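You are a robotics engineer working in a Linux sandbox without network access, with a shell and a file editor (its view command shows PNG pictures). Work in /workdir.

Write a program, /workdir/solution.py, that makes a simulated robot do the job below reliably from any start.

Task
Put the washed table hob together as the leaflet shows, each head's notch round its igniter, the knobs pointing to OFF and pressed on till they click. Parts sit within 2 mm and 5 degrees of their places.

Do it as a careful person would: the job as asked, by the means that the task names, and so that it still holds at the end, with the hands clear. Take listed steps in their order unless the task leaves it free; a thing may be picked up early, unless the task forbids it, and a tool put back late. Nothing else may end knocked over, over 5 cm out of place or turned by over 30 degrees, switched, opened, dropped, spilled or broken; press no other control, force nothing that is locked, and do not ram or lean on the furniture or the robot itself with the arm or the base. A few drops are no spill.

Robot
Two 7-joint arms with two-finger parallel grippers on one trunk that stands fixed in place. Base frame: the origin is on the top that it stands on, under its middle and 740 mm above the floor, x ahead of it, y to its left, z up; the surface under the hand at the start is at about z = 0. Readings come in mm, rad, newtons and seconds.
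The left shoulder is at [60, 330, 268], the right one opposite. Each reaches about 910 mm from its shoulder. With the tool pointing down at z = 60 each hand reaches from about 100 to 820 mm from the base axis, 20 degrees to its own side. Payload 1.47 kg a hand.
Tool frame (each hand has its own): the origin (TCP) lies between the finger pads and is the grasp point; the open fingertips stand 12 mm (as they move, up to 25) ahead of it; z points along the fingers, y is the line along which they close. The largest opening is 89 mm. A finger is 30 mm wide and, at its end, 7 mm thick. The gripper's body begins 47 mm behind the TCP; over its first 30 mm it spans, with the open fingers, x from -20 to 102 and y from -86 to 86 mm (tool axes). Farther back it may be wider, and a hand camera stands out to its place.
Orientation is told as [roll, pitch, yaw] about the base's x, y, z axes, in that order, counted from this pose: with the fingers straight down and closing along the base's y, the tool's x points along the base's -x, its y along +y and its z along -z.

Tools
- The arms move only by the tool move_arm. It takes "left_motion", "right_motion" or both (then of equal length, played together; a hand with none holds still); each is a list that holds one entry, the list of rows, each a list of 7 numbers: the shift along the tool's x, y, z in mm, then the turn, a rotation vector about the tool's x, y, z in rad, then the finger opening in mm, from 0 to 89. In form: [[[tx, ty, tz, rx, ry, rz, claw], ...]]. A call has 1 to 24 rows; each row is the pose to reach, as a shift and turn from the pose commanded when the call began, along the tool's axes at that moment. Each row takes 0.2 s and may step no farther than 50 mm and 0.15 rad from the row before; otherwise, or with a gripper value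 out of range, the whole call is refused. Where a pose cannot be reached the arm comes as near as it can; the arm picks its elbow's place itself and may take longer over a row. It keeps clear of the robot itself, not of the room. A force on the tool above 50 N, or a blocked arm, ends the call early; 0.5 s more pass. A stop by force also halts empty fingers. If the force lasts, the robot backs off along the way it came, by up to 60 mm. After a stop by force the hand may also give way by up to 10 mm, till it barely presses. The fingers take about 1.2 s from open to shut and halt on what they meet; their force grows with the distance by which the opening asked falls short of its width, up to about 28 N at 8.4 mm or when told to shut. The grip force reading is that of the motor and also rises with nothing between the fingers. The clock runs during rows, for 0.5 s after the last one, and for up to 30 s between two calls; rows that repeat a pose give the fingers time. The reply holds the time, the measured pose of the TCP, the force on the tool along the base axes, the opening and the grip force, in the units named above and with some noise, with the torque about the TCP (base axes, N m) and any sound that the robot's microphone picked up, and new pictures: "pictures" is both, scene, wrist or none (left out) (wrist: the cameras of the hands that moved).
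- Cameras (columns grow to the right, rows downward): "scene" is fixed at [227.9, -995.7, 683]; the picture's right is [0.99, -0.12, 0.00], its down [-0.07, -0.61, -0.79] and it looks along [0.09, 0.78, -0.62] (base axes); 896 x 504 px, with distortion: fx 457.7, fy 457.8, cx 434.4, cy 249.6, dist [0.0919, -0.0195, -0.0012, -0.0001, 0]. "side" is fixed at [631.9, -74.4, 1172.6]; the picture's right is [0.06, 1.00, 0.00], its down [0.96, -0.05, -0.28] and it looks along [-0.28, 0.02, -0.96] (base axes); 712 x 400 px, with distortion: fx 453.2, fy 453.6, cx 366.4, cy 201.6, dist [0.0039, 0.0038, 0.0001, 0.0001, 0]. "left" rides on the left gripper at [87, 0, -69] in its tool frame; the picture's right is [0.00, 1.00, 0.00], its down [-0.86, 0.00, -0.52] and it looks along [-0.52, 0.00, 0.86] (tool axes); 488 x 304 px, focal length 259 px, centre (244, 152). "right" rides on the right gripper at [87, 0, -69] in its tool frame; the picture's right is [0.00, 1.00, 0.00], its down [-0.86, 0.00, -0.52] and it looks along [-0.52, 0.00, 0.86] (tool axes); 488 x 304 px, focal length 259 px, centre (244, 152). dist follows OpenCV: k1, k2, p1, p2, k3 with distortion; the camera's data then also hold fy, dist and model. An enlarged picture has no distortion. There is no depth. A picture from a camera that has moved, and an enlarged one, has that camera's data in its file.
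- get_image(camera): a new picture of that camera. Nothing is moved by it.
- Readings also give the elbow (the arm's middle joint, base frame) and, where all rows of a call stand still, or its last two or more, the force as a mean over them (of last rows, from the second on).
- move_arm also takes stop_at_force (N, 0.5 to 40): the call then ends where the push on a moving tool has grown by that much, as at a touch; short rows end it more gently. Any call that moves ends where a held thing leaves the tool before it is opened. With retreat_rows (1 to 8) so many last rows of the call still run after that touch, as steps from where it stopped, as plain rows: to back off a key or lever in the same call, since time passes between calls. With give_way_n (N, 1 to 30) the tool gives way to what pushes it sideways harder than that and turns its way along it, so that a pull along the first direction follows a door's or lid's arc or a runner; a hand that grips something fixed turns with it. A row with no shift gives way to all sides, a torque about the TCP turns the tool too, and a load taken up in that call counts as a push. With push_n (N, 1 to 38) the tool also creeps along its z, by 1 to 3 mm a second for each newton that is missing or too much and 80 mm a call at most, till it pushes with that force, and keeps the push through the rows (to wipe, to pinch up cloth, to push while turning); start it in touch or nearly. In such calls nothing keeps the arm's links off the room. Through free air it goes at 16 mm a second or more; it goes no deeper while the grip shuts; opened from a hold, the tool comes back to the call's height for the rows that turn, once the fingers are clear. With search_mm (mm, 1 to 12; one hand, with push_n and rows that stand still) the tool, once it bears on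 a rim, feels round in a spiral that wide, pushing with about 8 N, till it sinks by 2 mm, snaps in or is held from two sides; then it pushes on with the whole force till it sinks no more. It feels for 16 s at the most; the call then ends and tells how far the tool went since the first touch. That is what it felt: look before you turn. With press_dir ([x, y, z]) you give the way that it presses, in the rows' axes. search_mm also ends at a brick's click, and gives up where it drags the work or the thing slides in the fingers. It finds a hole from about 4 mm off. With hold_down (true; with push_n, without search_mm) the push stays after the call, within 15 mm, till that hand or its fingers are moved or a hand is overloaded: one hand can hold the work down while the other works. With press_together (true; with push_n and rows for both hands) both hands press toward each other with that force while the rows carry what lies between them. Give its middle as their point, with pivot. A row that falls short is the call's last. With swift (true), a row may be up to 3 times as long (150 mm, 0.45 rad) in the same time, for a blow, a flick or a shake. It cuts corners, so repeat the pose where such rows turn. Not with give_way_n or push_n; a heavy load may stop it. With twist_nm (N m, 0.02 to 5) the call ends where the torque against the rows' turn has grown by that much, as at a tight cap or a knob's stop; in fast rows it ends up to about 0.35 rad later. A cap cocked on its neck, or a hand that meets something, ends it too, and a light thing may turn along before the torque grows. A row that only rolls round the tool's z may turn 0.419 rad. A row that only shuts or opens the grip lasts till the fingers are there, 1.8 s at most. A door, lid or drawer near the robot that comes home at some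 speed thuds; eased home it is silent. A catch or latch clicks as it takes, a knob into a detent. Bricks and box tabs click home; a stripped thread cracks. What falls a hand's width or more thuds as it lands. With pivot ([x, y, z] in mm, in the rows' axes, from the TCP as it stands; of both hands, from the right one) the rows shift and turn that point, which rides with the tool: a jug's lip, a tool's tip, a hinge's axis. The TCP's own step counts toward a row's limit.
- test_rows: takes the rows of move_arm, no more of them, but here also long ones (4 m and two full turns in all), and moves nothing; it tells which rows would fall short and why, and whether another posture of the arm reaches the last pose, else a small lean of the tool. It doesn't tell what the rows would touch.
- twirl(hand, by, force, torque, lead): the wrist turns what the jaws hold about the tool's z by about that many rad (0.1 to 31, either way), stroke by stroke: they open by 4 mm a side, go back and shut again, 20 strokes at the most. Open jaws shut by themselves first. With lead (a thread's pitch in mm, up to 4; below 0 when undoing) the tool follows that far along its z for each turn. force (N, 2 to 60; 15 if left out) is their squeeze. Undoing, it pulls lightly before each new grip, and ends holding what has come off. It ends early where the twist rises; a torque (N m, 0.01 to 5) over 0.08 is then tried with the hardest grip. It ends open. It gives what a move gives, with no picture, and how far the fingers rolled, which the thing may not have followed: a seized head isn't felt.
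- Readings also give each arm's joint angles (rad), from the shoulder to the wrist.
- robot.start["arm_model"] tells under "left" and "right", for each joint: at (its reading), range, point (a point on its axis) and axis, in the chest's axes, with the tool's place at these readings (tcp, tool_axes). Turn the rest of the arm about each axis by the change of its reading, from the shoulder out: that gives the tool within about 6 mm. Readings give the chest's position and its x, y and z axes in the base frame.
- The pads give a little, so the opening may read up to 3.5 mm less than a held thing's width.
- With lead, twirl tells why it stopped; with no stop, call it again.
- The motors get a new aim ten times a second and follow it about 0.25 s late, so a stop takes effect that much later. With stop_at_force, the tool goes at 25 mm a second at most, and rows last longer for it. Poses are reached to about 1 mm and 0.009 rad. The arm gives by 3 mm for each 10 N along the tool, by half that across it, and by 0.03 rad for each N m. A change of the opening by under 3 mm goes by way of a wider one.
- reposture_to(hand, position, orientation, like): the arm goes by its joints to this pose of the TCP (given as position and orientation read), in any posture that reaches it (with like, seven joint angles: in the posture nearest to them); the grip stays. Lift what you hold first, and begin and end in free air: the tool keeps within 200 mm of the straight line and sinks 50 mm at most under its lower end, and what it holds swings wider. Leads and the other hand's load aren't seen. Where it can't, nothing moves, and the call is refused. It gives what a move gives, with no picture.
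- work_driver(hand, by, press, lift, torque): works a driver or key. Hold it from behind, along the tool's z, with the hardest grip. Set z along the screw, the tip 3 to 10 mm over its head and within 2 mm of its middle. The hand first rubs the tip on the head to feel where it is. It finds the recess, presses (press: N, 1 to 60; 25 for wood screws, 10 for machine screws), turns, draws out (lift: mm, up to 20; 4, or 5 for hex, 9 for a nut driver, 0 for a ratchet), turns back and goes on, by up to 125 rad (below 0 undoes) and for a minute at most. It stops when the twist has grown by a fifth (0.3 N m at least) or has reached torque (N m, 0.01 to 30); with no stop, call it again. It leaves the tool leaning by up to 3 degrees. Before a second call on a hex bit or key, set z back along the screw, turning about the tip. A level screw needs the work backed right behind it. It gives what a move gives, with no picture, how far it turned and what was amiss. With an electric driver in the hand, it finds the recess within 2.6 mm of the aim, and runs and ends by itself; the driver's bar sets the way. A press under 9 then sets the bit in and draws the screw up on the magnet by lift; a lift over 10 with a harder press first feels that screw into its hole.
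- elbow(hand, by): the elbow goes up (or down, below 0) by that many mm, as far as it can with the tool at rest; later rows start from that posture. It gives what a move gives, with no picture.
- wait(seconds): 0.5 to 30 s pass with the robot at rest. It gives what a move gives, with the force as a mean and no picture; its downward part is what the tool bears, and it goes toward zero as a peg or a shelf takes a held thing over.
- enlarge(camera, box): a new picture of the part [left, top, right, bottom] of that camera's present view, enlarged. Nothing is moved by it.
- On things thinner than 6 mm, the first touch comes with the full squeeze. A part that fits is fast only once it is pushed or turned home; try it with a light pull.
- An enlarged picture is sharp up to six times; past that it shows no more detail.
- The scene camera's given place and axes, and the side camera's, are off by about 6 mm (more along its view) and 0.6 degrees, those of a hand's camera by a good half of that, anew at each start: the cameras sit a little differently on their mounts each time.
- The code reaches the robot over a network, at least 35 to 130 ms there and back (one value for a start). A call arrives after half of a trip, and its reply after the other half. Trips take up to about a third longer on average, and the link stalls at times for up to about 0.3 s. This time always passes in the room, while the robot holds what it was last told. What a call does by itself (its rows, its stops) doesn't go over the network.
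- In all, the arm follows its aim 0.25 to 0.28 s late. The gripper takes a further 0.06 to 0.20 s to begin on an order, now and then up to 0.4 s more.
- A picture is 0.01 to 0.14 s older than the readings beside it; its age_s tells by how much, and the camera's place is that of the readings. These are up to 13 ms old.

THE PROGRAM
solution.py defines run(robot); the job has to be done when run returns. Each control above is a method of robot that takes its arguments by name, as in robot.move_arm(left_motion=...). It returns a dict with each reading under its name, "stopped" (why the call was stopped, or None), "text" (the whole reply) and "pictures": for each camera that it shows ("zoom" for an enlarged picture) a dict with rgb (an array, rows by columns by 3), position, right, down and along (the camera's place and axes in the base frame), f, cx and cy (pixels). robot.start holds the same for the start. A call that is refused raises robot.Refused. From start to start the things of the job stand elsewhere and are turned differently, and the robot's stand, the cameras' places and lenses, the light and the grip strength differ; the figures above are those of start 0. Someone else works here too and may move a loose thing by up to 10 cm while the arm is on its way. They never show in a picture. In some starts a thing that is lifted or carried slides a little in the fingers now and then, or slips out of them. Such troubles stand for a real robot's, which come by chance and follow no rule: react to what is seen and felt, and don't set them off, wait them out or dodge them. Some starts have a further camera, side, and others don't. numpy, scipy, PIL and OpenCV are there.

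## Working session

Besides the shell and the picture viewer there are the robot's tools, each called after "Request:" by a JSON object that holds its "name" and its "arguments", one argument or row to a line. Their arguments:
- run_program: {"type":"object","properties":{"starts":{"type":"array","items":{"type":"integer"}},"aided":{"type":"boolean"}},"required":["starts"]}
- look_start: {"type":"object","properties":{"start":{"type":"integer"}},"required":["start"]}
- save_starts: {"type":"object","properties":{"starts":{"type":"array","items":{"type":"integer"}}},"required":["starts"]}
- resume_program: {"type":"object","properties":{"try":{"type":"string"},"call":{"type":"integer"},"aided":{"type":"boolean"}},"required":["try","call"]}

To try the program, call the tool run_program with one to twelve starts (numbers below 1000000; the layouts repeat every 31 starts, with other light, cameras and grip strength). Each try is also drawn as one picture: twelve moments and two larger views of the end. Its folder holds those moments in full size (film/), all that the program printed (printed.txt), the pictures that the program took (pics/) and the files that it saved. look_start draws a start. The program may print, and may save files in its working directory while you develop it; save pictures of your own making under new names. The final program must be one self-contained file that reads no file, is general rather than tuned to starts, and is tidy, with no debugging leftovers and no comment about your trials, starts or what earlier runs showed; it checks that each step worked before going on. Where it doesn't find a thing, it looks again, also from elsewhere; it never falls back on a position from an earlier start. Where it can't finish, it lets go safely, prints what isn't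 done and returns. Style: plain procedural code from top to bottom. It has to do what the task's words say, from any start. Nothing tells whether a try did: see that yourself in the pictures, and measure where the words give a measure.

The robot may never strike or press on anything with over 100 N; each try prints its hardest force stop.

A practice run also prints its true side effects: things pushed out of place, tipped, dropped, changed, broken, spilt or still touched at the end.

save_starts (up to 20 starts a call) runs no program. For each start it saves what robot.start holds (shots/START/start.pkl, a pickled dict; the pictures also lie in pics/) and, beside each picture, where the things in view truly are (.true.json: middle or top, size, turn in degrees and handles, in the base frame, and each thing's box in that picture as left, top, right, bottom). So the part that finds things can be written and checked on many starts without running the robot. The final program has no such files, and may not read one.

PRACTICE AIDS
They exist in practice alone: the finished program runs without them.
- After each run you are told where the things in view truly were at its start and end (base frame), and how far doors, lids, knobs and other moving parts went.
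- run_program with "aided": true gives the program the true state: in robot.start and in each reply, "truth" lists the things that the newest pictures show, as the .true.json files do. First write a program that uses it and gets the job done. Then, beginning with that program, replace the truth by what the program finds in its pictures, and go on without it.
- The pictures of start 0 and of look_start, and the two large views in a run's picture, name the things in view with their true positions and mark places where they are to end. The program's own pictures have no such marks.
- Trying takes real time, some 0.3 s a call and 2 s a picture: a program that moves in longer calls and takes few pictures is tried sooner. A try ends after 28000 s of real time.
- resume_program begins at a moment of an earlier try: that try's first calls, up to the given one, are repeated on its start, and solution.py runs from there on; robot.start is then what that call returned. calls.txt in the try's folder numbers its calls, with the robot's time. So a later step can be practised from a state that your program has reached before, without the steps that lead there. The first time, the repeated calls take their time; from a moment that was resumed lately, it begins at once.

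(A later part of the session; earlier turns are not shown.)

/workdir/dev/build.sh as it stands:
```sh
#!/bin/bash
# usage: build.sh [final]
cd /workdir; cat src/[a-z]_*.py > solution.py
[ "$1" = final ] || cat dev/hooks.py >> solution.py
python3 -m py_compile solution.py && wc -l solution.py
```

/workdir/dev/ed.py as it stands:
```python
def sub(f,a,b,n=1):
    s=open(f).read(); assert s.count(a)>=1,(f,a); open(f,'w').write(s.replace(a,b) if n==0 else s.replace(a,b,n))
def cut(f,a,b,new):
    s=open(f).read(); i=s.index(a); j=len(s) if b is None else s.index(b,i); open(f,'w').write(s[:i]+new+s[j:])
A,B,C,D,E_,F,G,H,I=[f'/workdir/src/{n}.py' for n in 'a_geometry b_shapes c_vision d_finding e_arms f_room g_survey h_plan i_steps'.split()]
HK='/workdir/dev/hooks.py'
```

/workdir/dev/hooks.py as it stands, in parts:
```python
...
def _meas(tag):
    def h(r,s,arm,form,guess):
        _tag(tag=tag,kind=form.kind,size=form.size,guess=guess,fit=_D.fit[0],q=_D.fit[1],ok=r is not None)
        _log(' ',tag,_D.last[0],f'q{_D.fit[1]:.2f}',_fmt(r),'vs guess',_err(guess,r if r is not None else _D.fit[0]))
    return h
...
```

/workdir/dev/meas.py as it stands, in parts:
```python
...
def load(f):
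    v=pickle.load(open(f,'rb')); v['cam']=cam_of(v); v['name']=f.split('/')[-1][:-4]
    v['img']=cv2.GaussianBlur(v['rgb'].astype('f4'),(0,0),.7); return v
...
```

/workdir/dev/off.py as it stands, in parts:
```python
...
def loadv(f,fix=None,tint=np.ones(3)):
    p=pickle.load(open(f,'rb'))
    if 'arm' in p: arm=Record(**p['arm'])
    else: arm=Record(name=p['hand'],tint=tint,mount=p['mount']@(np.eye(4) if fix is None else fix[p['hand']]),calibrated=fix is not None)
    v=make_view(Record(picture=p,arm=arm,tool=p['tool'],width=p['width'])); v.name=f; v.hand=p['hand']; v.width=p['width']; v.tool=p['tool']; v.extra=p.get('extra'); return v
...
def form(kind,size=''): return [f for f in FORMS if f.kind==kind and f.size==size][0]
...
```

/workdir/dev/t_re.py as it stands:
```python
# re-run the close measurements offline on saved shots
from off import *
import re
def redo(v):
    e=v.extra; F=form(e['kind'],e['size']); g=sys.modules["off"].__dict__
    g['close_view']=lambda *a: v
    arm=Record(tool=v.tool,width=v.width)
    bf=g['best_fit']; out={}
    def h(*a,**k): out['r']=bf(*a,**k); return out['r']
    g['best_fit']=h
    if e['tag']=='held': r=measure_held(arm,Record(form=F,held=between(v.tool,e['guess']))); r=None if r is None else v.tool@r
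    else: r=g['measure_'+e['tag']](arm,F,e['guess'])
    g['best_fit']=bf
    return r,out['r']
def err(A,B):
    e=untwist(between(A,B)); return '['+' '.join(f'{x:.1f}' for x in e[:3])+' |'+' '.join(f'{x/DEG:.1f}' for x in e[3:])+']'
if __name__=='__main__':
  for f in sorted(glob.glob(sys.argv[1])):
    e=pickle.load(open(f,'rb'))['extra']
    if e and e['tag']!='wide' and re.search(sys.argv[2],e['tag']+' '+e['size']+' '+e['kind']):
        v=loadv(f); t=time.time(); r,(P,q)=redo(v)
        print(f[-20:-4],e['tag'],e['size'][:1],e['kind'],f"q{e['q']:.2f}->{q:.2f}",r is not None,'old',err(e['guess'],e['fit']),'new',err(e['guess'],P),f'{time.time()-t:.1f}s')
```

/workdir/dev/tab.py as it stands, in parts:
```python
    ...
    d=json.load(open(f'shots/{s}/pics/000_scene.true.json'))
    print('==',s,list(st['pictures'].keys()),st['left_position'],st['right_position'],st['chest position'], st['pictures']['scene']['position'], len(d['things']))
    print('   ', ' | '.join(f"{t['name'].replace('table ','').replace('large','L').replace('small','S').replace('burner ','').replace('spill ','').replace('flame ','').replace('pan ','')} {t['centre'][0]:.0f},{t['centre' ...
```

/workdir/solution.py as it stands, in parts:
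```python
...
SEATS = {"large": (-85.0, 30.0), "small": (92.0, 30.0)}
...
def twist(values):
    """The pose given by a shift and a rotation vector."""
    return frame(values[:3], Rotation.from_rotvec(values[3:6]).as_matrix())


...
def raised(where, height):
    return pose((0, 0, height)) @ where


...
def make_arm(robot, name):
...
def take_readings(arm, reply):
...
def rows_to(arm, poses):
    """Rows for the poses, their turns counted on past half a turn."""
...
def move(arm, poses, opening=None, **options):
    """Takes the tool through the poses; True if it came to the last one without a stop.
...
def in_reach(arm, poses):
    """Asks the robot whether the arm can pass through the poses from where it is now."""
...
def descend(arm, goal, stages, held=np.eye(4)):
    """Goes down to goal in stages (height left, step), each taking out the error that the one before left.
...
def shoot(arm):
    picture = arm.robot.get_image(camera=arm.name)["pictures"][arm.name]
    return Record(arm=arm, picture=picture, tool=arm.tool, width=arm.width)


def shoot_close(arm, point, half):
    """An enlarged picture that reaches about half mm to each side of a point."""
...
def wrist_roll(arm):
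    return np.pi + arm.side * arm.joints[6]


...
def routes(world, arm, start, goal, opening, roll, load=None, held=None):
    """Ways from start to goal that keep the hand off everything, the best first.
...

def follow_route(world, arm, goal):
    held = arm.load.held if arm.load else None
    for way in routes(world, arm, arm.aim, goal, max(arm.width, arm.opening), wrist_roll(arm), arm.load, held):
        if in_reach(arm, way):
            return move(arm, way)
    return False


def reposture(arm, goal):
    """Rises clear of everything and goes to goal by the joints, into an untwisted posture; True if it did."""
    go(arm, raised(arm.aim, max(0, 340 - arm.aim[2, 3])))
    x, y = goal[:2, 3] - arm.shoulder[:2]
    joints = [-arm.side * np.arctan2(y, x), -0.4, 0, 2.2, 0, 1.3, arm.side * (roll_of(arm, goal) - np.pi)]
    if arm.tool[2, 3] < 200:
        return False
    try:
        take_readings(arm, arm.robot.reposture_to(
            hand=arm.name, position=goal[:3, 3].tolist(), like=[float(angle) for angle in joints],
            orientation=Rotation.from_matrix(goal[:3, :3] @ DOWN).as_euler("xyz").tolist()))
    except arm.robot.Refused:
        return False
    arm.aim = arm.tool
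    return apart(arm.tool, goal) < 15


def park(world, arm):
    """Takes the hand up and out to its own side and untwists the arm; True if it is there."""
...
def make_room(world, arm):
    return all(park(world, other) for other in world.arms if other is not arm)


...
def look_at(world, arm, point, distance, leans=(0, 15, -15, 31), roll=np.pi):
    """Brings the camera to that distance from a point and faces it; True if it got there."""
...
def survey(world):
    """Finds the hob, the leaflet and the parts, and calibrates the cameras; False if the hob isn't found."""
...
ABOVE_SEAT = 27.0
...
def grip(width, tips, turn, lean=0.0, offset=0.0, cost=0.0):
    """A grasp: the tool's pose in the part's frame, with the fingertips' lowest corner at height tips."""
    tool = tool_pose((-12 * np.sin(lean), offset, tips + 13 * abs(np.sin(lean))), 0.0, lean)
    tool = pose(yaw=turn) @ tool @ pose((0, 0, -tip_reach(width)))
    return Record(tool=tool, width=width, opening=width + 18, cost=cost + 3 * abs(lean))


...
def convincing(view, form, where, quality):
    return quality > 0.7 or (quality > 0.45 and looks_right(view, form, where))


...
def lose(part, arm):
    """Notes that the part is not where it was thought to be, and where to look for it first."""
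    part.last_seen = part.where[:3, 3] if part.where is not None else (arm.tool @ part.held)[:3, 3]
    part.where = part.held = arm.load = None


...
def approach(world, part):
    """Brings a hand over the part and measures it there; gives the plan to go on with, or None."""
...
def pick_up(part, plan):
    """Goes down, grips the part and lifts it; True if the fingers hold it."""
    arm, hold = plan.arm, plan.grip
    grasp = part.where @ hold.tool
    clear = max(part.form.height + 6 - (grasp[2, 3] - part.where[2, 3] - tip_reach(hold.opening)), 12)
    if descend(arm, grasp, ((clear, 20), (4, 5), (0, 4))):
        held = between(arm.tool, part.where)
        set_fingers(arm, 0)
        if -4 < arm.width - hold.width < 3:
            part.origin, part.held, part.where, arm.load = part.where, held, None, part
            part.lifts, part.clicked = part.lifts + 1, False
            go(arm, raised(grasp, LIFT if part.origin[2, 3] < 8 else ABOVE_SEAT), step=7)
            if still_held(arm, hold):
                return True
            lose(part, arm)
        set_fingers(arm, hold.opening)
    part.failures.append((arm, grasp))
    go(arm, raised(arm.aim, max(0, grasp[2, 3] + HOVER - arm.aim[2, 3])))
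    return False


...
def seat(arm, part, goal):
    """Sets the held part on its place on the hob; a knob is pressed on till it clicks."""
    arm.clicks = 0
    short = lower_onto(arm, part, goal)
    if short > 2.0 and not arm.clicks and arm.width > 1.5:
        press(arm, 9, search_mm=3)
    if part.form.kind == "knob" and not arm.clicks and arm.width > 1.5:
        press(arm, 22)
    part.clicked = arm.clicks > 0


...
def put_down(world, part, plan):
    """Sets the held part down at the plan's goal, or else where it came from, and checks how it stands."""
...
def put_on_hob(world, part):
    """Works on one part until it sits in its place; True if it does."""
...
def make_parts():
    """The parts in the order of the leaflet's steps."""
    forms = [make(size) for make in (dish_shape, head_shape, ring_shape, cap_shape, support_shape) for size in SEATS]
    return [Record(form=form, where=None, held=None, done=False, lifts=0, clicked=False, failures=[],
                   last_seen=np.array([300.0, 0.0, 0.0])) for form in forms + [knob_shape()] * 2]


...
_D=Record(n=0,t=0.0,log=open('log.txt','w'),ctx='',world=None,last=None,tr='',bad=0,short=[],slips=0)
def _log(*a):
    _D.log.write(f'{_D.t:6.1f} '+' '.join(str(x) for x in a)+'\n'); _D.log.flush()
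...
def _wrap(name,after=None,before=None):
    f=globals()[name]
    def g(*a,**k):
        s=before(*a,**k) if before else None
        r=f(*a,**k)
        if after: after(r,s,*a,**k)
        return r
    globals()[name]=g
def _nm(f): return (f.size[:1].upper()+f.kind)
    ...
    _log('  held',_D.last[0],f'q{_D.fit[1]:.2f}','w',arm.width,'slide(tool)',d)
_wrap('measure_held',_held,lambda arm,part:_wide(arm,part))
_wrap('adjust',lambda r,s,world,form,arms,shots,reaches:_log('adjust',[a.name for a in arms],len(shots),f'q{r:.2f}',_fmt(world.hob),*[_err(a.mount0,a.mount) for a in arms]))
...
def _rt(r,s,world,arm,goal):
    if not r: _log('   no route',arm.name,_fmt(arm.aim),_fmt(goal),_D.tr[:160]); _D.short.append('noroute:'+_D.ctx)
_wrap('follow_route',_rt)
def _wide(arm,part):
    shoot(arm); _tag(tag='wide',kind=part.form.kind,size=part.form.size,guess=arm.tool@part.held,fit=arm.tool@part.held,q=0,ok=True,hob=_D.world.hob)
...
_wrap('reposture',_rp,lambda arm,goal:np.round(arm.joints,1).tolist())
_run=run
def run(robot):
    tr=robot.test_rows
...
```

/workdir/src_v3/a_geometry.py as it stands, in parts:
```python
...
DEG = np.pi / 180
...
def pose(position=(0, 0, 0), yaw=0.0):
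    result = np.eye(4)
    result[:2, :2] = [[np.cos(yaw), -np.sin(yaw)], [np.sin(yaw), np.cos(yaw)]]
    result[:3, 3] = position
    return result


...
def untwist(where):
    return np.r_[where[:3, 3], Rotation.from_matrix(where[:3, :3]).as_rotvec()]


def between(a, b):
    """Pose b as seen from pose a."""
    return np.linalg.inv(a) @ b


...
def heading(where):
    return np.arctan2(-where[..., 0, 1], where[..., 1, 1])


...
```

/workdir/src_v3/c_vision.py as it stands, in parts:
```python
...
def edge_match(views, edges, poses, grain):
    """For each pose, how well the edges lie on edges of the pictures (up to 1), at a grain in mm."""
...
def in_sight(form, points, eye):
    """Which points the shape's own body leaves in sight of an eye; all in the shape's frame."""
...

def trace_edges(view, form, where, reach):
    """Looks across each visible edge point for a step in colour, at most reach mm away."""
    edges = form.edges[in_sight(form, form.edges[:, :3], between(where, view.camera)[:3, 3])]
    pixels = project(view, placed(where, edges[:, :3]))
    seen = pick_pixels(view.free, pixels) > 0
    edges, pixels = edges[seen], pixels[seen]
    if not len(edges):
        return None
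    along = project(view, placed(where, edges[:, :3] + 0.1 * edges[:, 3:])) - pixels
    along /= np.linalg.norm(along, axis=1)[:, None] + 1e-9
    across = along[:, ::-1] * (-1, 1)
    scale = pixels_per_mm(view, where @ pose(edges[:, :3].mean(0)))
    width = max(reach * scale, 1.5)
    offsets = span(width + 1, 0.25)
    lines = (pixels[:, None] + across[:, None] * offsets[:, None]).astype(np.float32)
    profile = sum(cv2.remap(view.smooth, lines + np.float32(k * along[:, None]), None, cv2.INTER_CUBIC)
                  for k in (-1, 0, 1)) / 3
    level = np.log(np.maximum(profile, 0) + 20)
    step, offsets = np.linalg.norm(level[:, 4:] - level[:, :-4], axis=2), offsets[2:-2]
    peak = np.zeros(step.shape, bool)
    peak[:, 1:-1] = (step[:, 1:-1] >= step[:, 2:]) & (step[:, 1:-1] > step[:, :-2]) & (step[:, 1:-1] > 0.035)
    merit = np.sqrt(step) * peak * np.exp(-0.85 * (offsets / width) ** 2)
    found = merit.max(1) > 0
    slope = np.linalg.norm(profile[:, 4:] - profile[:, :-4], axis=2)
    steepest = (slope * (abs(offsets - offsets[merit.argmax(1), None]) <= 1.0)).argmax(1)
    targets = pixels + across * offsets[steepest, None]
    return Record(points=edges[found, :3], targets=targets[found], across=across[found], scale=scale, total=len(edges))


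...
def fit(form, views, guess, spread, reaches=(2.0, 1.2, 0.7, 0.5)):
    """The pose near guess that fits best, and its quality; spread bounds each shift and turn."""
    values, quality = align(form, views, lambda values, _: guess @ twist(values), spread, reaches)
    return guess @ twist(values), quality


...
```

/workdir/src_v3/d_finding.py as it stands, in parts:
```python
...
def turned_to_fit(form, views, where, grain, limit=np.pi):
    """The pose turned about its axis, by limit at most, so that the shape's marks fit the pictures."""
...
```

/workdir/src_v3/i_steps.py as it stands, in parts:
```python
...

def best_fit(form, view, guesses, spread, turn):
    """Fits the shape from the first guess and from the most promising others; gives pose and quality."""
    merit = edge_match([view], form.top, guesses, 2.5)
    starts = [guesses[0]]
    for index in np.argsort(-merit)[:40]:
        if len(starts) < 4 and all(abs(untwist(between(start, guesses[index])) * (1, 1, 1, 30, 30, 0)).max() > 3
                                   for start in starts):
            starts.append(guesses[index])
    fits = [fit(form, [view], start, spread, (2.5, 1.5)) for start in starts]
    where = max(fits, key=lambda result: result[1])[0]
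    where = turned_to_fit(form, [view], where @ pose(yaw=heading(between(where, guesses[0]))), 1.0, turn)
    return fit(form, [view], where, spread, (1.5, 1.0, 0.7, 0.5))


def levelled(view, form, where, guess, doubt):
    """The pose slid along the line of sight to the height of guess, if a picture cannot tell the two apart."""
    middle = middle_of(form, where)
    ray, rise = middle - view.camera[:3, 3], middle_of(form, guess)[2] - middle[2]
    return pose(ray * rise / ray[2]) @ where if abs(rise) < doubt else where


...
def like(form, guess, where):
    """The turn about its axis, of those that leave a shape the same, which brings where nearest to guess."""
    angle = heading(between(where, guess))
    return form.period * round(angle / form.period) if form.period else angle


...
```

View /workdir/view/a.png

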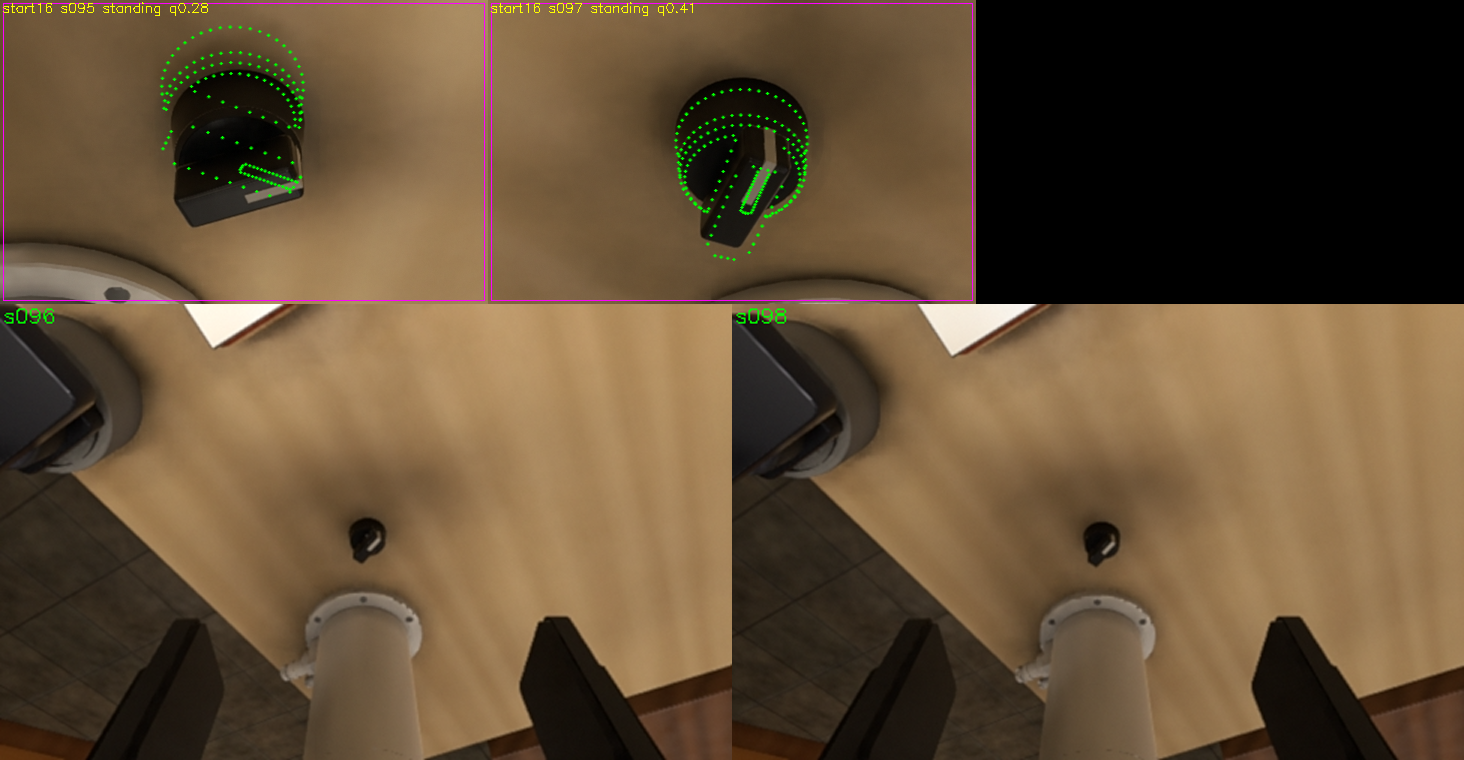

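```bash
cd /workdir; f(){ awk -v a="$2" '/^ *[0-9.]+ == /{p=($3==a)} p' runs/014_start$1/log.txt | sed 's/ j \[[^]]*\]//; s/ vs guess//' | cut -c1-150; echo; }; f 18 Shead; f 27 Lcap; f 27 Ssupport; f 27 knob | tail -12;  f 25 Sdish; f 25 knob | tail -12
```

```text
 268.5 == Shead (116.3,142.0,-0.0 y-60.2 t0.0)
 280.4  plan left final cost2.6 w45 (117.3,140.3,34.8 y119.8 t10.0) roll191-> (361.1,-92.0,97.8 y0.0 t10.0) roll59
 288.3   standing s052.pkl q0.76 (115.9,142.4,0.0 y-60.1 t0.0) [-0.6 -0.1 0.0 |0.0 -0.0 0.1]
 297.7    ! left (117.1,140.8,49.9 y120.0 t9.8) w 0.0 F [0.7 0.8 0.3] stopped in row 3 (left hand): the held thing left the tool; the commanded pose i
 300.6   pick False w 63.1
 302.9   look_for True near [116. 142.  14.] (118.1,145.1,-0.0 y-68.8 t0.0)
 302.9  plan left final cost3.2 w45 (118.1,145.1,32.9 y156.2 t0.0) roll229-> (363.0,-92.0,95.9 y45.0 t0.0) roll99
 306.3   standing s054.pkl q0.81 (118.3,145.5,0.0 y-69.8 t0.0) [-0.3 0.3 0.0 |0.0 -0.0 -1.0]
 318.6   pick False w 63.3
 321.3   look_for True near [118. 147.  15.] (117.9,142.8,-0.0 y-72.0 t0.0)
 321.3  plan left final cost3.1 w45 (118.0,140.9,34.8 y93.0 t10.0) roll168-> (361.2,-91.5,97.8 y-15.0 t10.0) roll43
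 324.7   standing s056.pkl q0.69 (117.8,142.7,0.0 y-71.2 t0.0) [0.1 -0.1 0.0 |-0.0 -0.0 0.8]
 333.2   pick True w 45.0
 337.3   held s058.pkl q0.84 w 45.0 slide(tool) [-0.8 0.2 0.1 |-0.0 -0.4 0.8]
 342.3   lowered short -0.0 xy err [-0.3 -0.1] F [-0.9  0.4 -0.1] w 45.0
 345.8   seated s059.pkl q0.88 (362.1,-91.9,63.0 y180.0 t0.0) [0.9 -0.1 0.0 |0.0 0.0 -0.0]

 352.6 == Lcap (146.5,-53.2,0.0 y-0.0 t0.0)
 352.6  plan left final cost0.9 w56 (148.1,-53.7,30.2 y165.0 t10.0) roll237-> (364.4,335.7,118.2 y-150.0 t10.0) roll205
 357.4   standing s061.pkl q0.91 (146.5,-53.9,0.0 y-0.0 t0.0) [-0.0 -0.6 0.0 |-0.0 0.0 -0.0]
 366.2   pick True w 55.6
 371.0   held s063.pkl q0.81 w 55.6 slide(tool) [0.3 -0.3 -0.0 |-0.0 -0.5 0.0]
 376.4   lowered short 0.5 xy err [ 0.5 -1.4] F [-0.4 -0.7  0.8] w 55.6
 380.3   seated s064.pkl q0.90 (363.4,333.1,88.0 y45.0 t0.0) [-0.9 -1.6 0.0 |0.0 0.0 -0.0]
 380.3  plan left final cost0.0 w56 (363.4,333.1,116.3 y-165.0 t0.0) roll194-> (362.9,334.9,116.3 y-165.0 t0.0) roll194
 383.1   seated s065.pkl q0.96 (363.2,332.9,88.0 y45.0 t0.0) [-0.3 -0.0 0.0 |0.0 0.0 -0.0]
 392.3   pick True w 55.9
 393.5   held s067.pkl q0.95 w 55.9 slide(tool) [0.2 -0.1 -0.0 |-0.3 -0.3 -0.0]
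 398.9   lowered short -0.1 xy err [ 0.1 -0.7] F [0.  0.1 0.2] w 55.9
 402.8   seated s068.pkl q0.91 (362.8,334.1,88.0 y45.0 t0.0) [-0.7 -0.5 0.0 |0.0 0.0 -0.0]

 482.2 == Ssupport (421.6,538.7,-0.0 y-20.9 t0.0)
 482.2  plan left final cost0.2 w38 (421.6,538.7,69.3 y-110.9 t0.0) roll219-> (362.9,157.9,131.3 y180.0 t0.0) roll210
 486.1   standing s081.pkl q0.75 (420.6,539.0,0.0 y-20.7 t0.0) [-1.0 -0.0 0.0 |0.0 -0.0 0.2]
 494.4   pick True w 38.0
 496.6    ! left (532.5,404.0,117.4 y-133.5 t0.2) w 0.0 F [ 0.2 -0.9  0.6] stopped in row 8 (left hand): the held thing left the tool; the commanded p
 496.6    no route left (532.5,404.0,117.4 y-133.5 t0.2) (362.9,157.9,158.3 y180.0 t0.0) every row is in reach
 499.2   look_for True near [531. 405.  48.] (480.8,498.8,0.0 y-29.9 t0.0)
 499.2  plan left final cost0.2 w38 (480.8,498.8,69.3 y-119.9 t0.0) roll218-> (362.9,157.9,131.3 y180.0 t0.0) roll210
 502.8   standing s083.pkl q0.75 (480.4,499.0,0.0 y-29.8 t0.0) [-0.5 0.0 0.0 |-0.0 -0.0 0.0]
 511.5   pick True w 37.7
 515.7   held s085.pkl q0.73 w 37.7 slide(tool) [1.0 0.0 -0.0 |-0.0 -0.1 0.2]
 520.9   lowered short 2.2 xy err [ 0.1 -0.3] F [-0.3 -0.3 -1.9] w 37.7
 538.2   press 9 {'search_mm': 3} moved [ 3.2 -1.  -1. ] F [0.74 0.89 5.61]
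 542.4   seated s086.pkl q0.43 None [0.0 3.8 -1.7 |7.4 8.2 -2.3]
 542.4  plan left final cost0.4 w38 (366.5,156.6,132.5 y93.5 t0.4) roll123-> (362.9,157.9,131.3 y90.0 t0.0) roll120
 546.7   seated s087.pkl q0.70 (365.2,156.2,63.2 y-86.6 t0.0) [0.5 -0.9 -0.0 |0.4 -0.1 -0.1]
 556.1   pick True w 38.1
 557.6   held s089.pkl q0.74 w 38.1 slide(tool) [1.3 0.1 -0.0 |-0.2 -0.1 0.0]
 563.3   lowered short 1.4 xy err [-0.   0.2] F [ 0.2  0.  -2.5] w 38.1
 567.0   seated s090.pkl q0.67 (363.1,159.0,62.0 y-90.0 t0.0) [-1.1 0.2 0.0 |-0.0 -0.0 0.0]

 654.8   standing s098.pkl q0.44 None [-1.9 -7.3 -0.0 |0.0 -0.0 30.7]
 657.7   look_for True near [620. 603.  -0.] (626.6,600.5,-0.0 y105.5 t0.0)
 657.7  plan left final cost0.8 w12 (626.6,600.5,40.1 y-74.5 t0.0) roll260-> (245.9,334.9,105.1 y180.0 t0.0) roll178
 661.8   standing s100.pkl q0.75 (626.6,600.2,0.0 y105.0 t0.0) [-0.3 0.1 0.0 |-0.0 -0.0 -0.6]
 670.0   pick True w 11.9
 675.0   held s102.pkl q0.78 w 11.9 slide(tool) [-0.4 -0.0 1.9 |0.0 3.2 -0.2]
 679.0   lowered short 8.7 xy err [0.  0.3] F [-0.4 -0.6  0.4] w 11.9
 681.9    ! left (245.4,334.9,105.3 y-179.8 t1.2) w 11.9 F [-2.47 -0.2   5.59] stopped in row 8 (left hand): it sank and bears again, or is held from 
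 681.9   press 9 {'search_mm': 3} moved [ -2.4  -0.4 -10.3] F [-2.47 -0.2   5.59]
 685.6   seated s103.pkl q0.75 (245.5,335.0,65.0 y0.3 t0.0) [-0.4 0.0 0.0 |-0.0 -0.0 0.3]
 690.8 END repost press:Shead SLIP:Sring noroute:Sring search:Sring Sring:2picks Lcap:2picks Lsupport:2picks SLIP:Ssupport noroute:Ssupport search:Ssu

 147.5 == Sdish (196.0,-488.7,0.0 y0.0 t0.0)
 147.5  plan right final cost1.6 w4 (170.9,-532.2,28.7 y150.0 t0.0) roll211-> (326.0,-340.5,90.7 y-165.0 t0.0) roll197
 153.1   standing s039.pkl q0.90 (195.4,-489.3,0.0 y0.7 t0.0) [-0.6 -0.6 0.0 |0.0 -0.0 0.7]
 160.7   pick False w 23.1
 160.7  plan right final cost1.5 w4 (238.9,-464.2,28.7 y120.0 t0.0) roll157-> (313.0,-241.8,90.7 y180.0 t0.0) roll161
 162.8   standing s040.pkl q0.91 (195.0,-489.5,-0.0 y-1.2 t0.0) [-0.5 -0.2 -0.0 |0.0 0.0 -1.2]
 171.3   pick True w 4.8
 174.7   held s042.pkl q0.83 w 4.8 slide(tool) [1.2 -1.1 -0.0 |0.3 -0.1 -0.0]
 180.1   lowered short 0.4 xy err [-0.7 -0.2] F [-0.1 -0.1 -0.7] w 4.8
 184.2   seated s043.pkl q0.74 (312.1,-292.1,62.0 y61.0 t0.0) [-0.5 0.8 -0.0 |0.0 0.0 1.0]

 534.7   standing s085.pkl q0.30 None [-8.2 8.7 0.0 |-0.0 0.0 -29.6]
 557.0   look_for True near [489. 229.   0.] (493.7,233.3,0.0 y27.2 t0.0)
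 557.0  plan left final cost4.6 w12 (493.7,233.3,40.1 y-152.8 t0.0) roll220-> (196.0,-292.0,105.1 y180.0 t0.0) roll258
 560.3   standing s087.pkl q0.73 (493.2,234.1,-0.0 y25.1 t0.0) [-0.1 0.9 -0.0 |-0.0 -0.0 -2.1]
 569.0   pick True w 12.0
 576.1   held s089.pkl q0.82 w 12.0 slide(tool) [-0.6 0.7 2.7 |0.2 3.2 -0.3]
 580.3   lowered short 9.6 xy err [1.1 0. ] F [-0.3  1.2 -0.1] w 12.0
 585.5    ! left (197.8,-291.8,105.3 y-179.4 t0.7) w 12.0 F [-0.29  0.14  6.01] stopped in row 8 (left hand): it sank and bears again, or is held from
 585.5   press 9 {'search_mm': 3} moved [ -3.7   0.2 -11.6] F [-0.29  0.14  6.01]
 589.3   seated s090.pkl q0.75 (195.7,-291.9,65.0 y0.5 t0.0) [-0.3 0.1 -0.0 |-0.0 -0.0 0.5]
 605.0 END Sdish:2picks Lsupport:2picks press:knob search:knob press:knob
```

```bash
cd /workdir; cat > dev/t_slips.py <<'E'
import re,glob,sys
for f in sorted(glob.glob(sys.argv[1]+'/log.txt')):
    L=open(f).read().split('\n'); nm=''
    for i,l in enumerate(L):
        if ' == ' in l: nm=l.split()[2]
        if 'pick True' in l: tp=float(l.split()[0])
        if re.search(r'(standing|seated) s',l): o=re.search(r'\(([^)]*)\)',l); o=o and o.group(1); ts=float(l.split()[0])
        if 'left the tool' in l:
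            nx=[x for x in L[i+1:i+6] if 'look_for' in x or 'seated' in x or 'standing' in x][:1]
            print(f.split('/')[-2],nm,f'dt{float(l.split()[0])-ts-8.5:.1f}','from',o and o.split()[0],'stop',re.search(r'\(([^ ]*)',l).group(1),'->',re.sub(r'near \[.*\]','',nx[0][7:90]) if nx else '')
E
python3 dev/t_slips.py 'runs/01[34]*'
```

```text
013_start1 Shead dt3.0 from 311.6,-291.8,66.9 stop 310.9,-290.6,140.7 -> 
013_start13 Shead dt1.6 from 362.6,-343.0,65.9 stop 361.1,-343.8,141.3 -> 
013_start15 Lcap dt2.8 from 449.5,-581.3,-0.0 stop 477.5,-387.2,113.9 ->   look_for True  (470.0,-518.1,-0.0 y0.0 t0.0)
013_start4 Sring dt1.0 from 395.4,-592.7,-0.0 stop 396.5,-592.8,65.3 ->   look_for True  (394.7,-591.9,-0.0 y0.0 t0.0)
013_start5 Shead dt5.4 from 193.7,339.5,0.0 stop 205.1,264.0,107.6 ->   look_for False  None
013_start8 Lhead dt3.2 from 618.9,-552.0,0.0 stop 549.3,-435.4,162.6 ->   look_for True  (512.3,-399.5,-0.0 y90.8 t0.0)
014_start16 Sring dt2.2 from 567.7,-295.5,0.0 stop 526.2,-147.9,69.1 ->   look_for True  (560.2,-258.8,-0.0 y-0.0 t0.0)
014_start16 Sring dt2.6 from 560.4,-259.1,-0.0 stop 513.2,-102.2,92.0 ->   look_for True  (532.4,-191.3,-0.0 y-0.0 t0.0)
014_start16 Scap dt2.3 from 617.5,478.0,0.0 stop 555.1,339.6,100.1 ->   look_for True  (612.6,428.1,0.0 y-0.0 t0.0)
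014_start16 Lsupport dt2.2 from 421.9,-222.3,0.0 stop 277.1,-142.9,138.9 ->   look_for True  (375.8,-197.0,-0.0 y-14.4 t0.0)
014_start18 Lhead dt3.6 from 214.6,-375.7,0.0 stop 312.8,-322.1,58.5 ->   look_for True  (274.2,-354.3,-0.0 y-96.4 t0.0)
014_start18 Shead dt0.9 from 115.9,142.4,0.0 stop 117.1,140.8,49.9 ->   look_for True  (118.1,145.1,-0.0 y-68.8 t0.0)
014_start18 Sring dt2.5 from 363.3,-292.5,0.0 stop 357.7,-135.1,126.1 ->   look_for True  (372.7,-205.3,-0.0 y-0.0 t0.0)
014_start19 knob dt2.8 from 555.4,357.0,0.0 stop 285.4,308.0,61.3 ->   look_for True  (326.5,333.4,0.0 y-56.1 t0.0)
014_start24 Lhead dt3.0 from 313.5,-328.5,0.0 stop 307.6,-130.7,44.0 ->   look_for True  (291.9,-172.2,-0.0 y60.2 t0.0)
014_start24 Sring dt3.0 from 229.8,-289.9,0.0 stop 249.6,-102.9,40.3 ->   look_for True  (240.3,-179.2,-0.0 y0.0 t0.0)
014_start27 Sring dt3.5 from 621.6,-51.2,0.0 stop 504.2,3.1,94.0 ->   look_for True  (558.1,-66.6,-0.0 y-0.0 t0.0)
014_start27 Ssupport dt2.0 from 420.6,539.0,0.0 stop 532.5,404.0,117.4 ->   look_for True  (480.8,498.8,0.0 y-29.9 t0.0)
014_start27 knob dt2.6 from 418.5,-174.9,-0.0 stop 297.0,-7.8,64.0 ->   look_for True  (368.0,-96.4,0.0 y62.3 t0.0)
```

```bash
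cd /workdir; cat > /tmp/e.py <<'E'
exec(open('/workdir/dev/ed.py').read())
cut(I,'def best_fit','def levelled','''def best_fit(form, view, guesses, spread, turn):
    """Fits the shape from the first guess and from the most promising others; gives pose and quality."""
    merit = edge_match([view], rims_in_sight(form, guesses[0], view), guesses, 2.5)
    starts = [guesses[0]]
    for index in np.argsort(-merit)[:80]:
        if len(starts) < 6 and all(abs(untwist(between(start, guesses[index])) * (1, 1, 1, 30, 30, 0)).max() > 3
                                   for start in starts):
            starts.append(guesses[index])
    fits = [fit(form, [view], turned_to_fit(form, [view], start, 2.0, turn), spread, (2.5, 1.5)) for start in starts]
    where = max(fits, key=lambda result: result[1])[0]
    where = turned_to_fit(form, [view], where @ pose(yaw=heading(between(where, guesses[0]))), 1.0, turn)
    return fit(form, [view], where, spread, (1.5, 1.0, 0.7, 0.5))


''')
sub(C,'def trace_edges','''def rims_in_sight(form, where, view):
    """The visible parts of the shape's round edges, which stay the same however it is turned."""
    radial = (form.edges[:, :2] * form.edges[:, 3:5]).sum(1)
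    rims = form.edges[(abs(radial) < 1e-6) & (form.edges[:, 5] == 0)]
    return rims[in_sight(form, rims[:, :3], between(where, view.camera)[:3, 3])]


def trace_edges''')
E
python3 /tmp/e.py; cd dev; cat > t_re3.py <<'E'
from t_re import *
n=0;t=time.time()
for f in sorted(glob.glob(sys.argv[1])):
    e=pickle.load(open(f,'rb'))['extra']
    if e and e['tag']!='wide' and re.search(sys.argv[2],e['tag']+' '+e['size']+' '+e['kind']):
        v=loadv(f); r,(P,q)=redo(v); n+=1; F=form(e['kind'],e['size'])
        d=untwist(between(e['fit'],P@pose(yaw=like(F,e['fit'],P))))
        if (r is not None)!=e['ok'] or r is None or abs(q-e['q'])>.08 or abs(d[:2]).max()>1.5 or abs(d[3:]).max()>3*DEG: print(f[-18:-4],e['tag'],e['size'][:1],e['kind'],f"q{e['q']:.2f}->{q:.2f}",e['ok'],r is not None,'old',err(e['guess'],e['fit']),'new',err(e['guess'],P))
print(n,'shots',time.time()-t)
E
python3 t_re3.py '../runs/014*/s*.pkl' knob
```

```text
4_start16/s095 standing  knob q0.28->0.67 False True old [-0.6 8.1 -0.0 |-0.0 -0.0 -40.1] new [-2.5 -3.4 -0.0 |0.0 -0.0 6.1]
4_start16/s097 standing  knob q0.41->0.67 False True old [-4.9 -8.6 -0.0 |-0.0 -0.0 27.8] new [-2.7 -6.4 0.0 |-0.0 -0.0 22.4]
4_start23/s079 standing  knob q0.49->0.75 True True old [2.4 2.5 -0.0 |-0.0 0.0 -2.4] new [0.4 2.5 -0.0 |-0.0 0.0 -2.2]
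4_start25/s085 standing  knob q0.30->0.64 False True old [-8.2 8.7 0.0 |-0.0 0.0 -29.6] new [-6.9 -0.5 0.0 |0.0 -0.0 162.0]
4_start27/s098 standing  knob q0.44->0.66 False True old [-1.9 -7.3 -0.0 |0.0 -0.0 30.7] new [0.1 -7.1 -0.0 |0.0 -0.0 36.2]
84 shots 26.46748399734497
```

```bash
cd /workdir/dev; (python3 t_re3.py '../runs/014_start1*/s*.pkl' 'dish|head|ring|cap|support' > /tmp/a.txt &  python3 t_re3.py '../runs/014_start2*/s*.pkl' 'dish|head|ring|cap|support' > /tmp/b.txt; wait); cat /tmp/a.txt /tmp/b.txt; python3 - <<'E'
import glob,pickle,collections,numpy as np
Q=collections.defaultdict(list)
for f in glob.glob('../runs/01[34]*/s*.pkl'):
    e=pickle.load(open(f,'rb'))['extra']
    if e and e['tag']!='wide' and e['ok']: Q[e['tag'],e['kind']].append(e['q'])
for k in sorted(Q): print(k,len(Q[k]),np.percentile(Q[k],[0,5,50]).round(2))
E
```

```text
4_start16/s040 standing s dish q0.09->0.07 False False old [15.6 -14.8 0.0 |0.0 0.0 0.0] new [11.3 -17.7 0.0 |0.0 0.0 -0.0]
4_start18/s036 standing l dish q0.05->0.05 False False old [-7.1 -9.2 -0.0 |0.0 -0.0 0.0] new [-7.1 -9.2 -0.0 |0.0 -0.0 0.0]
4_start19/s046 standing l head q0.10->0.07 False False old [-6.7 -23.1 0.0 |-0.0 -0.0 171.5] new [-6.4 -19.9 -0.0 |0.0 -0.0 -116.3]
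208 shots 55.80691647529602
4_start27/s086 seated s support q0.43->0.68 False True old [0.0 3.8 -1.7 |7.4 8.2 -2.3] new [1.6 2.5 0.6 |0.2 -0.1 3.5]
199 shots 53.24069404602051
('held', 'cap') 33 [0.71 0.83 0.94]
('held', 'dish') 48 [0.64 0.68 0.84]
('held', 'head') 100 [0.71 0.79 0.86]
('held', 'knob') 32 [0.54 0.59 0.77]
('held', 'ring') 32 [0.78 0.86 0.9 ]
('held', 'support') 37 [0.63 0.67 0.72]
('seated', 'cap') 36 [0.72 0.82 0.9 ]
('seated', 'dish') 48 [0.71 0.75 0.8 ]
('seated', 'head') 156 [0.71 0.76 0.85]
('seated', 'knob') 33 [0.66 0.67 0.73]
('seated', 'ring') 32 [0.75 0.78 0.87]
('seated', 'support') 43 [0.59 0.61 0.67]
('standing', 'cap') 34 [0.78 0.81 0.94]
('standing', 'dish') 57 [0.79 0.83 0.91]
('standing', 'head') 63 [0.62 0.66 0.78]
('standing', 'knob') 44 [0.49 0.63 0.71]
('standing', 'ring') 40 [0.86 0.89 0.93]
('standing', 'support') 35 [0.65 0.68 0.74]
```

```bash
cd /workdir; cat > /tmp/e.py <<'E'
exec(open('/workdir/dev/ed.py').read())
cut(F,'def follow_route','def reposture','''def raise_elbow(arm):
    """Brings an elbow that has swung out sideways back up; True if it moved."""
    swung = abs(arm.joints[2])
    if swung > 0.5:
        try:
            take_readings(arm, arm.robot.elbow(hand=arm.name, by=300))
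        except arm.robot.Refused:
            return False
    return abs(arm.joints[2]) < swung - 0.2


def follow_route(world, arm, goal):
    held = arm.load.held if arm.load else None
    for way in routes(world, arm, arm.aim, goal, max(arm.width, arm.opening), wrist_roll(arm), arm.load, held):
        if in_reach(arm, way):
            return move(arm, way)
    return raise_elbow(arm) and follow_route(world, arm, goal)


''')
sub(I,'''    if descend(arm, grasp, ((clear, 20), (4, 5), (0, 4))):
''','''    if descend(arm, grasp, ((clear, 20), (4, 5), (0, 4))) or np.linalg.norm((arm.tool - grasp)[:3, 3]) < 2.5:
''')
sub(I,'short > 2.0','short > 3.0')
sub(I,'(quality > 0.45 and looks_right','(quality > 0.52 and looks_right')
sub(HK,"_run=run\n","""_wrap('raise_elbow',lambda r,s,arm:_log('  elbow',r,s,np.round(arm.joints,1).tolist()),lambda arm:np.round(arm.joints,1).tolist())
_run=run
""")
sub(HK,"    if not r: _log('   no route'","    if not r and not arm.stopped: _log('   no route'")
sub(HK,"_wrap('measure_held',_held,lambda arm,part:_wide(arm,part))","_wrap('measure_held',_held)")
E
python3 /tmp/e.py; cat > dev/drop.py <<'E'

# ---- experiment: let parts go on the way, record how they land
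import copy as _copy
def _truth(rep,part):
    nm={'dish':'spill dish','head':'burner head','ring':'flame ring','cap':'burner cap','support':'pan support','knob':'hob knob'}[part.form.kind]
    return [t for t in rep.get('truth',[]) if t['name']==(part.form.size+' '+nm).strip()]
def _dump(world,part,name,**k):
    W=dict(hob=world.hob,leaflet=world.leaflet,table=world.table,index=[p is part for p in world.parts].index(True),parts=[(p.where,p.done) for p in world.parts],**k)
    _pk.dump(W,open(name,'wb'))
def _exp(robot):
    world = Record(arms=[make_arm(robot, "left"), make_arm(robot, "right")], parts=make_parts(), hob=None, leaflet=None, empty=[])
    if not survey(world): return
    across = [world.hob[1, 3]] + [part.where[1, 3] for part in world.parts if part.where is not None]
    world.table = (min(across), max(across))
    rng=np.random.default_rng(int(abs(robot.start['left_position'][0]*1000+robot.start['right_position'][1]*77)))
    seat_upto={s:rng.integers(0,5) for s in SEATS}; seat_upto['']=0
    for i,part in enumerate(world.parts):
        if part.where is None: continue
        if i//2<seat_upto[part.form.size]:
            put_on_hob(world,part); continue
        _D.ctx=_nm(part.form); _D.picks=0; _log('== drop',_D.ctx)
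        plan=approach(world,part)
        if plan is None or not pick_up(part,plan): continue
        arm=plan.arm; make_room(world,arm)
        way=next((w for w in routes(world,arm,arm.aim,raised(plan.goal@plan.grip.tool,ABOVE_SEAT),arm.width,wrist_roll(arm),part,part.held) if in_reach(arm,w)),None)
        if way is None: put_down(world,part,plan); continue
        hi=[k for k,T in enumerate(way) if (T@part.held)[2,3]>45]; k=int(rng.integers(max(hi[0]-3,0),max(len(way)-4,hi[0])))
        if k>18: move(arm,way[:k-10]); way=way[k-10:]; k=10
        way=way[:22]; rows=rows_to(arm,way)
        for r in rows[k:]: r[6]=89.0
        take_readings(arm,robot.move_arm(**{arm.name+'_motion':[rows]})); arm.aim=arm.tool; arm.opening=89.0
        lose(part,arm); near=part.last_seen; shots=[]; tr=[]
        arms = sorted(world.arms, key=lambda a: np.linalg.norm(near[:2] - a.shoulder[:2]))
        for roll in (180,90,270):
            if look_at(world,arms[0],near*(1,1,0),360,(31,15,0),roll*DEG):
                shoot(arms[0]); shots.append(_D.last[0]); tr=tr or _truth(robot.get_image(camera=arms[0].name),part)
        others=[p.where[:2,3] for p in world.parts if p.where is not None and p.form is part.form]
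        tr=[t for t in tr if all(np.linalg.norm(np.array(t['centre'][:2])-o)>12 for o in others)]
        if not tr: _log('no truth'); print(_D.ctx,'unseen',end='; '); continue
        c=np.array(tr[0]['centre'],float); close=[]
        for roll in (130,230):
            if look_at(world,arms[0],c,190,(15,0,31),roll*DEG): shoot_close(arms[0],c,part.form.radius+25); close.append(_D.last[0])
        _dump(world,part,f'case{i:02d}.pk',near=near,shots=shots,close=close,truth=tr[0])
        _log('landed',tr[0],'near',near.round()); print(_D.ctx,'z',round(c[2]),end='; ')
        part.where=pose(c-(0,0,part.form.height/2))@twist([0,0,0,.15,0,0])
    for arm in world.arms: park(world,arm)
_run=_exp
E
dev/build.sh; cat dev/drop.py >> solution.py; cat shots/0/pics/000_side.true.json | head -c 700
```

```text
1530 solution.py
{"time_s": 0.0, "things": [{"name": "table hob body", "centre": [277.0, -73.0, 40.0], "size": [350.0, 252.0, 80.0], "yaw": -2.0, "tilt": 0, "foot_top_z": [0.0, 80.0], "box": [310, 129, 409, 263]}, {"name": "large spill dish", "centre": [256.0, 232.0, 8.0], "size": [122.0, 122.0, 15.0], "yaw": 64.0, "tilt": 0, "foot_top_z": [0.0, 15.0], "box": [452, 194, 493, 206]}, {"name": "large burner head", "centre": [220.0, -599.0, 12.0], "size": [56.0, 55.0, 24.0], "yaw": 9.0, "tilt": 0, "foot_top_z": [0.0, 24.0], "box": [152, 175, 174, 197]}, {"name": "large flame ring", "centre": [327.0, 387.0, 6.0], "size": [54.0, 54.0, 12.0], "yaw": 126.0, "tilt": 0, "foot_top_z": [0.0, 12.0], "box": [522, 197, 544
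```

```bash
cd /workdir; sed -i "s/print(_D.ctx,'z',round(c\[2\]),end='; ')/print(_D.ctx,f\"z{c[2]:.0f}t{tr[0]['tilt']:.0f}\",end='; ')/" dev/drop.py; dev/build.sh; cat dev/drop.py >> solution.py; cp solution.py /tmp/drop_sol.py; grep -c tilt dev/drop.py
```

```text
1530 solution.py
1
```

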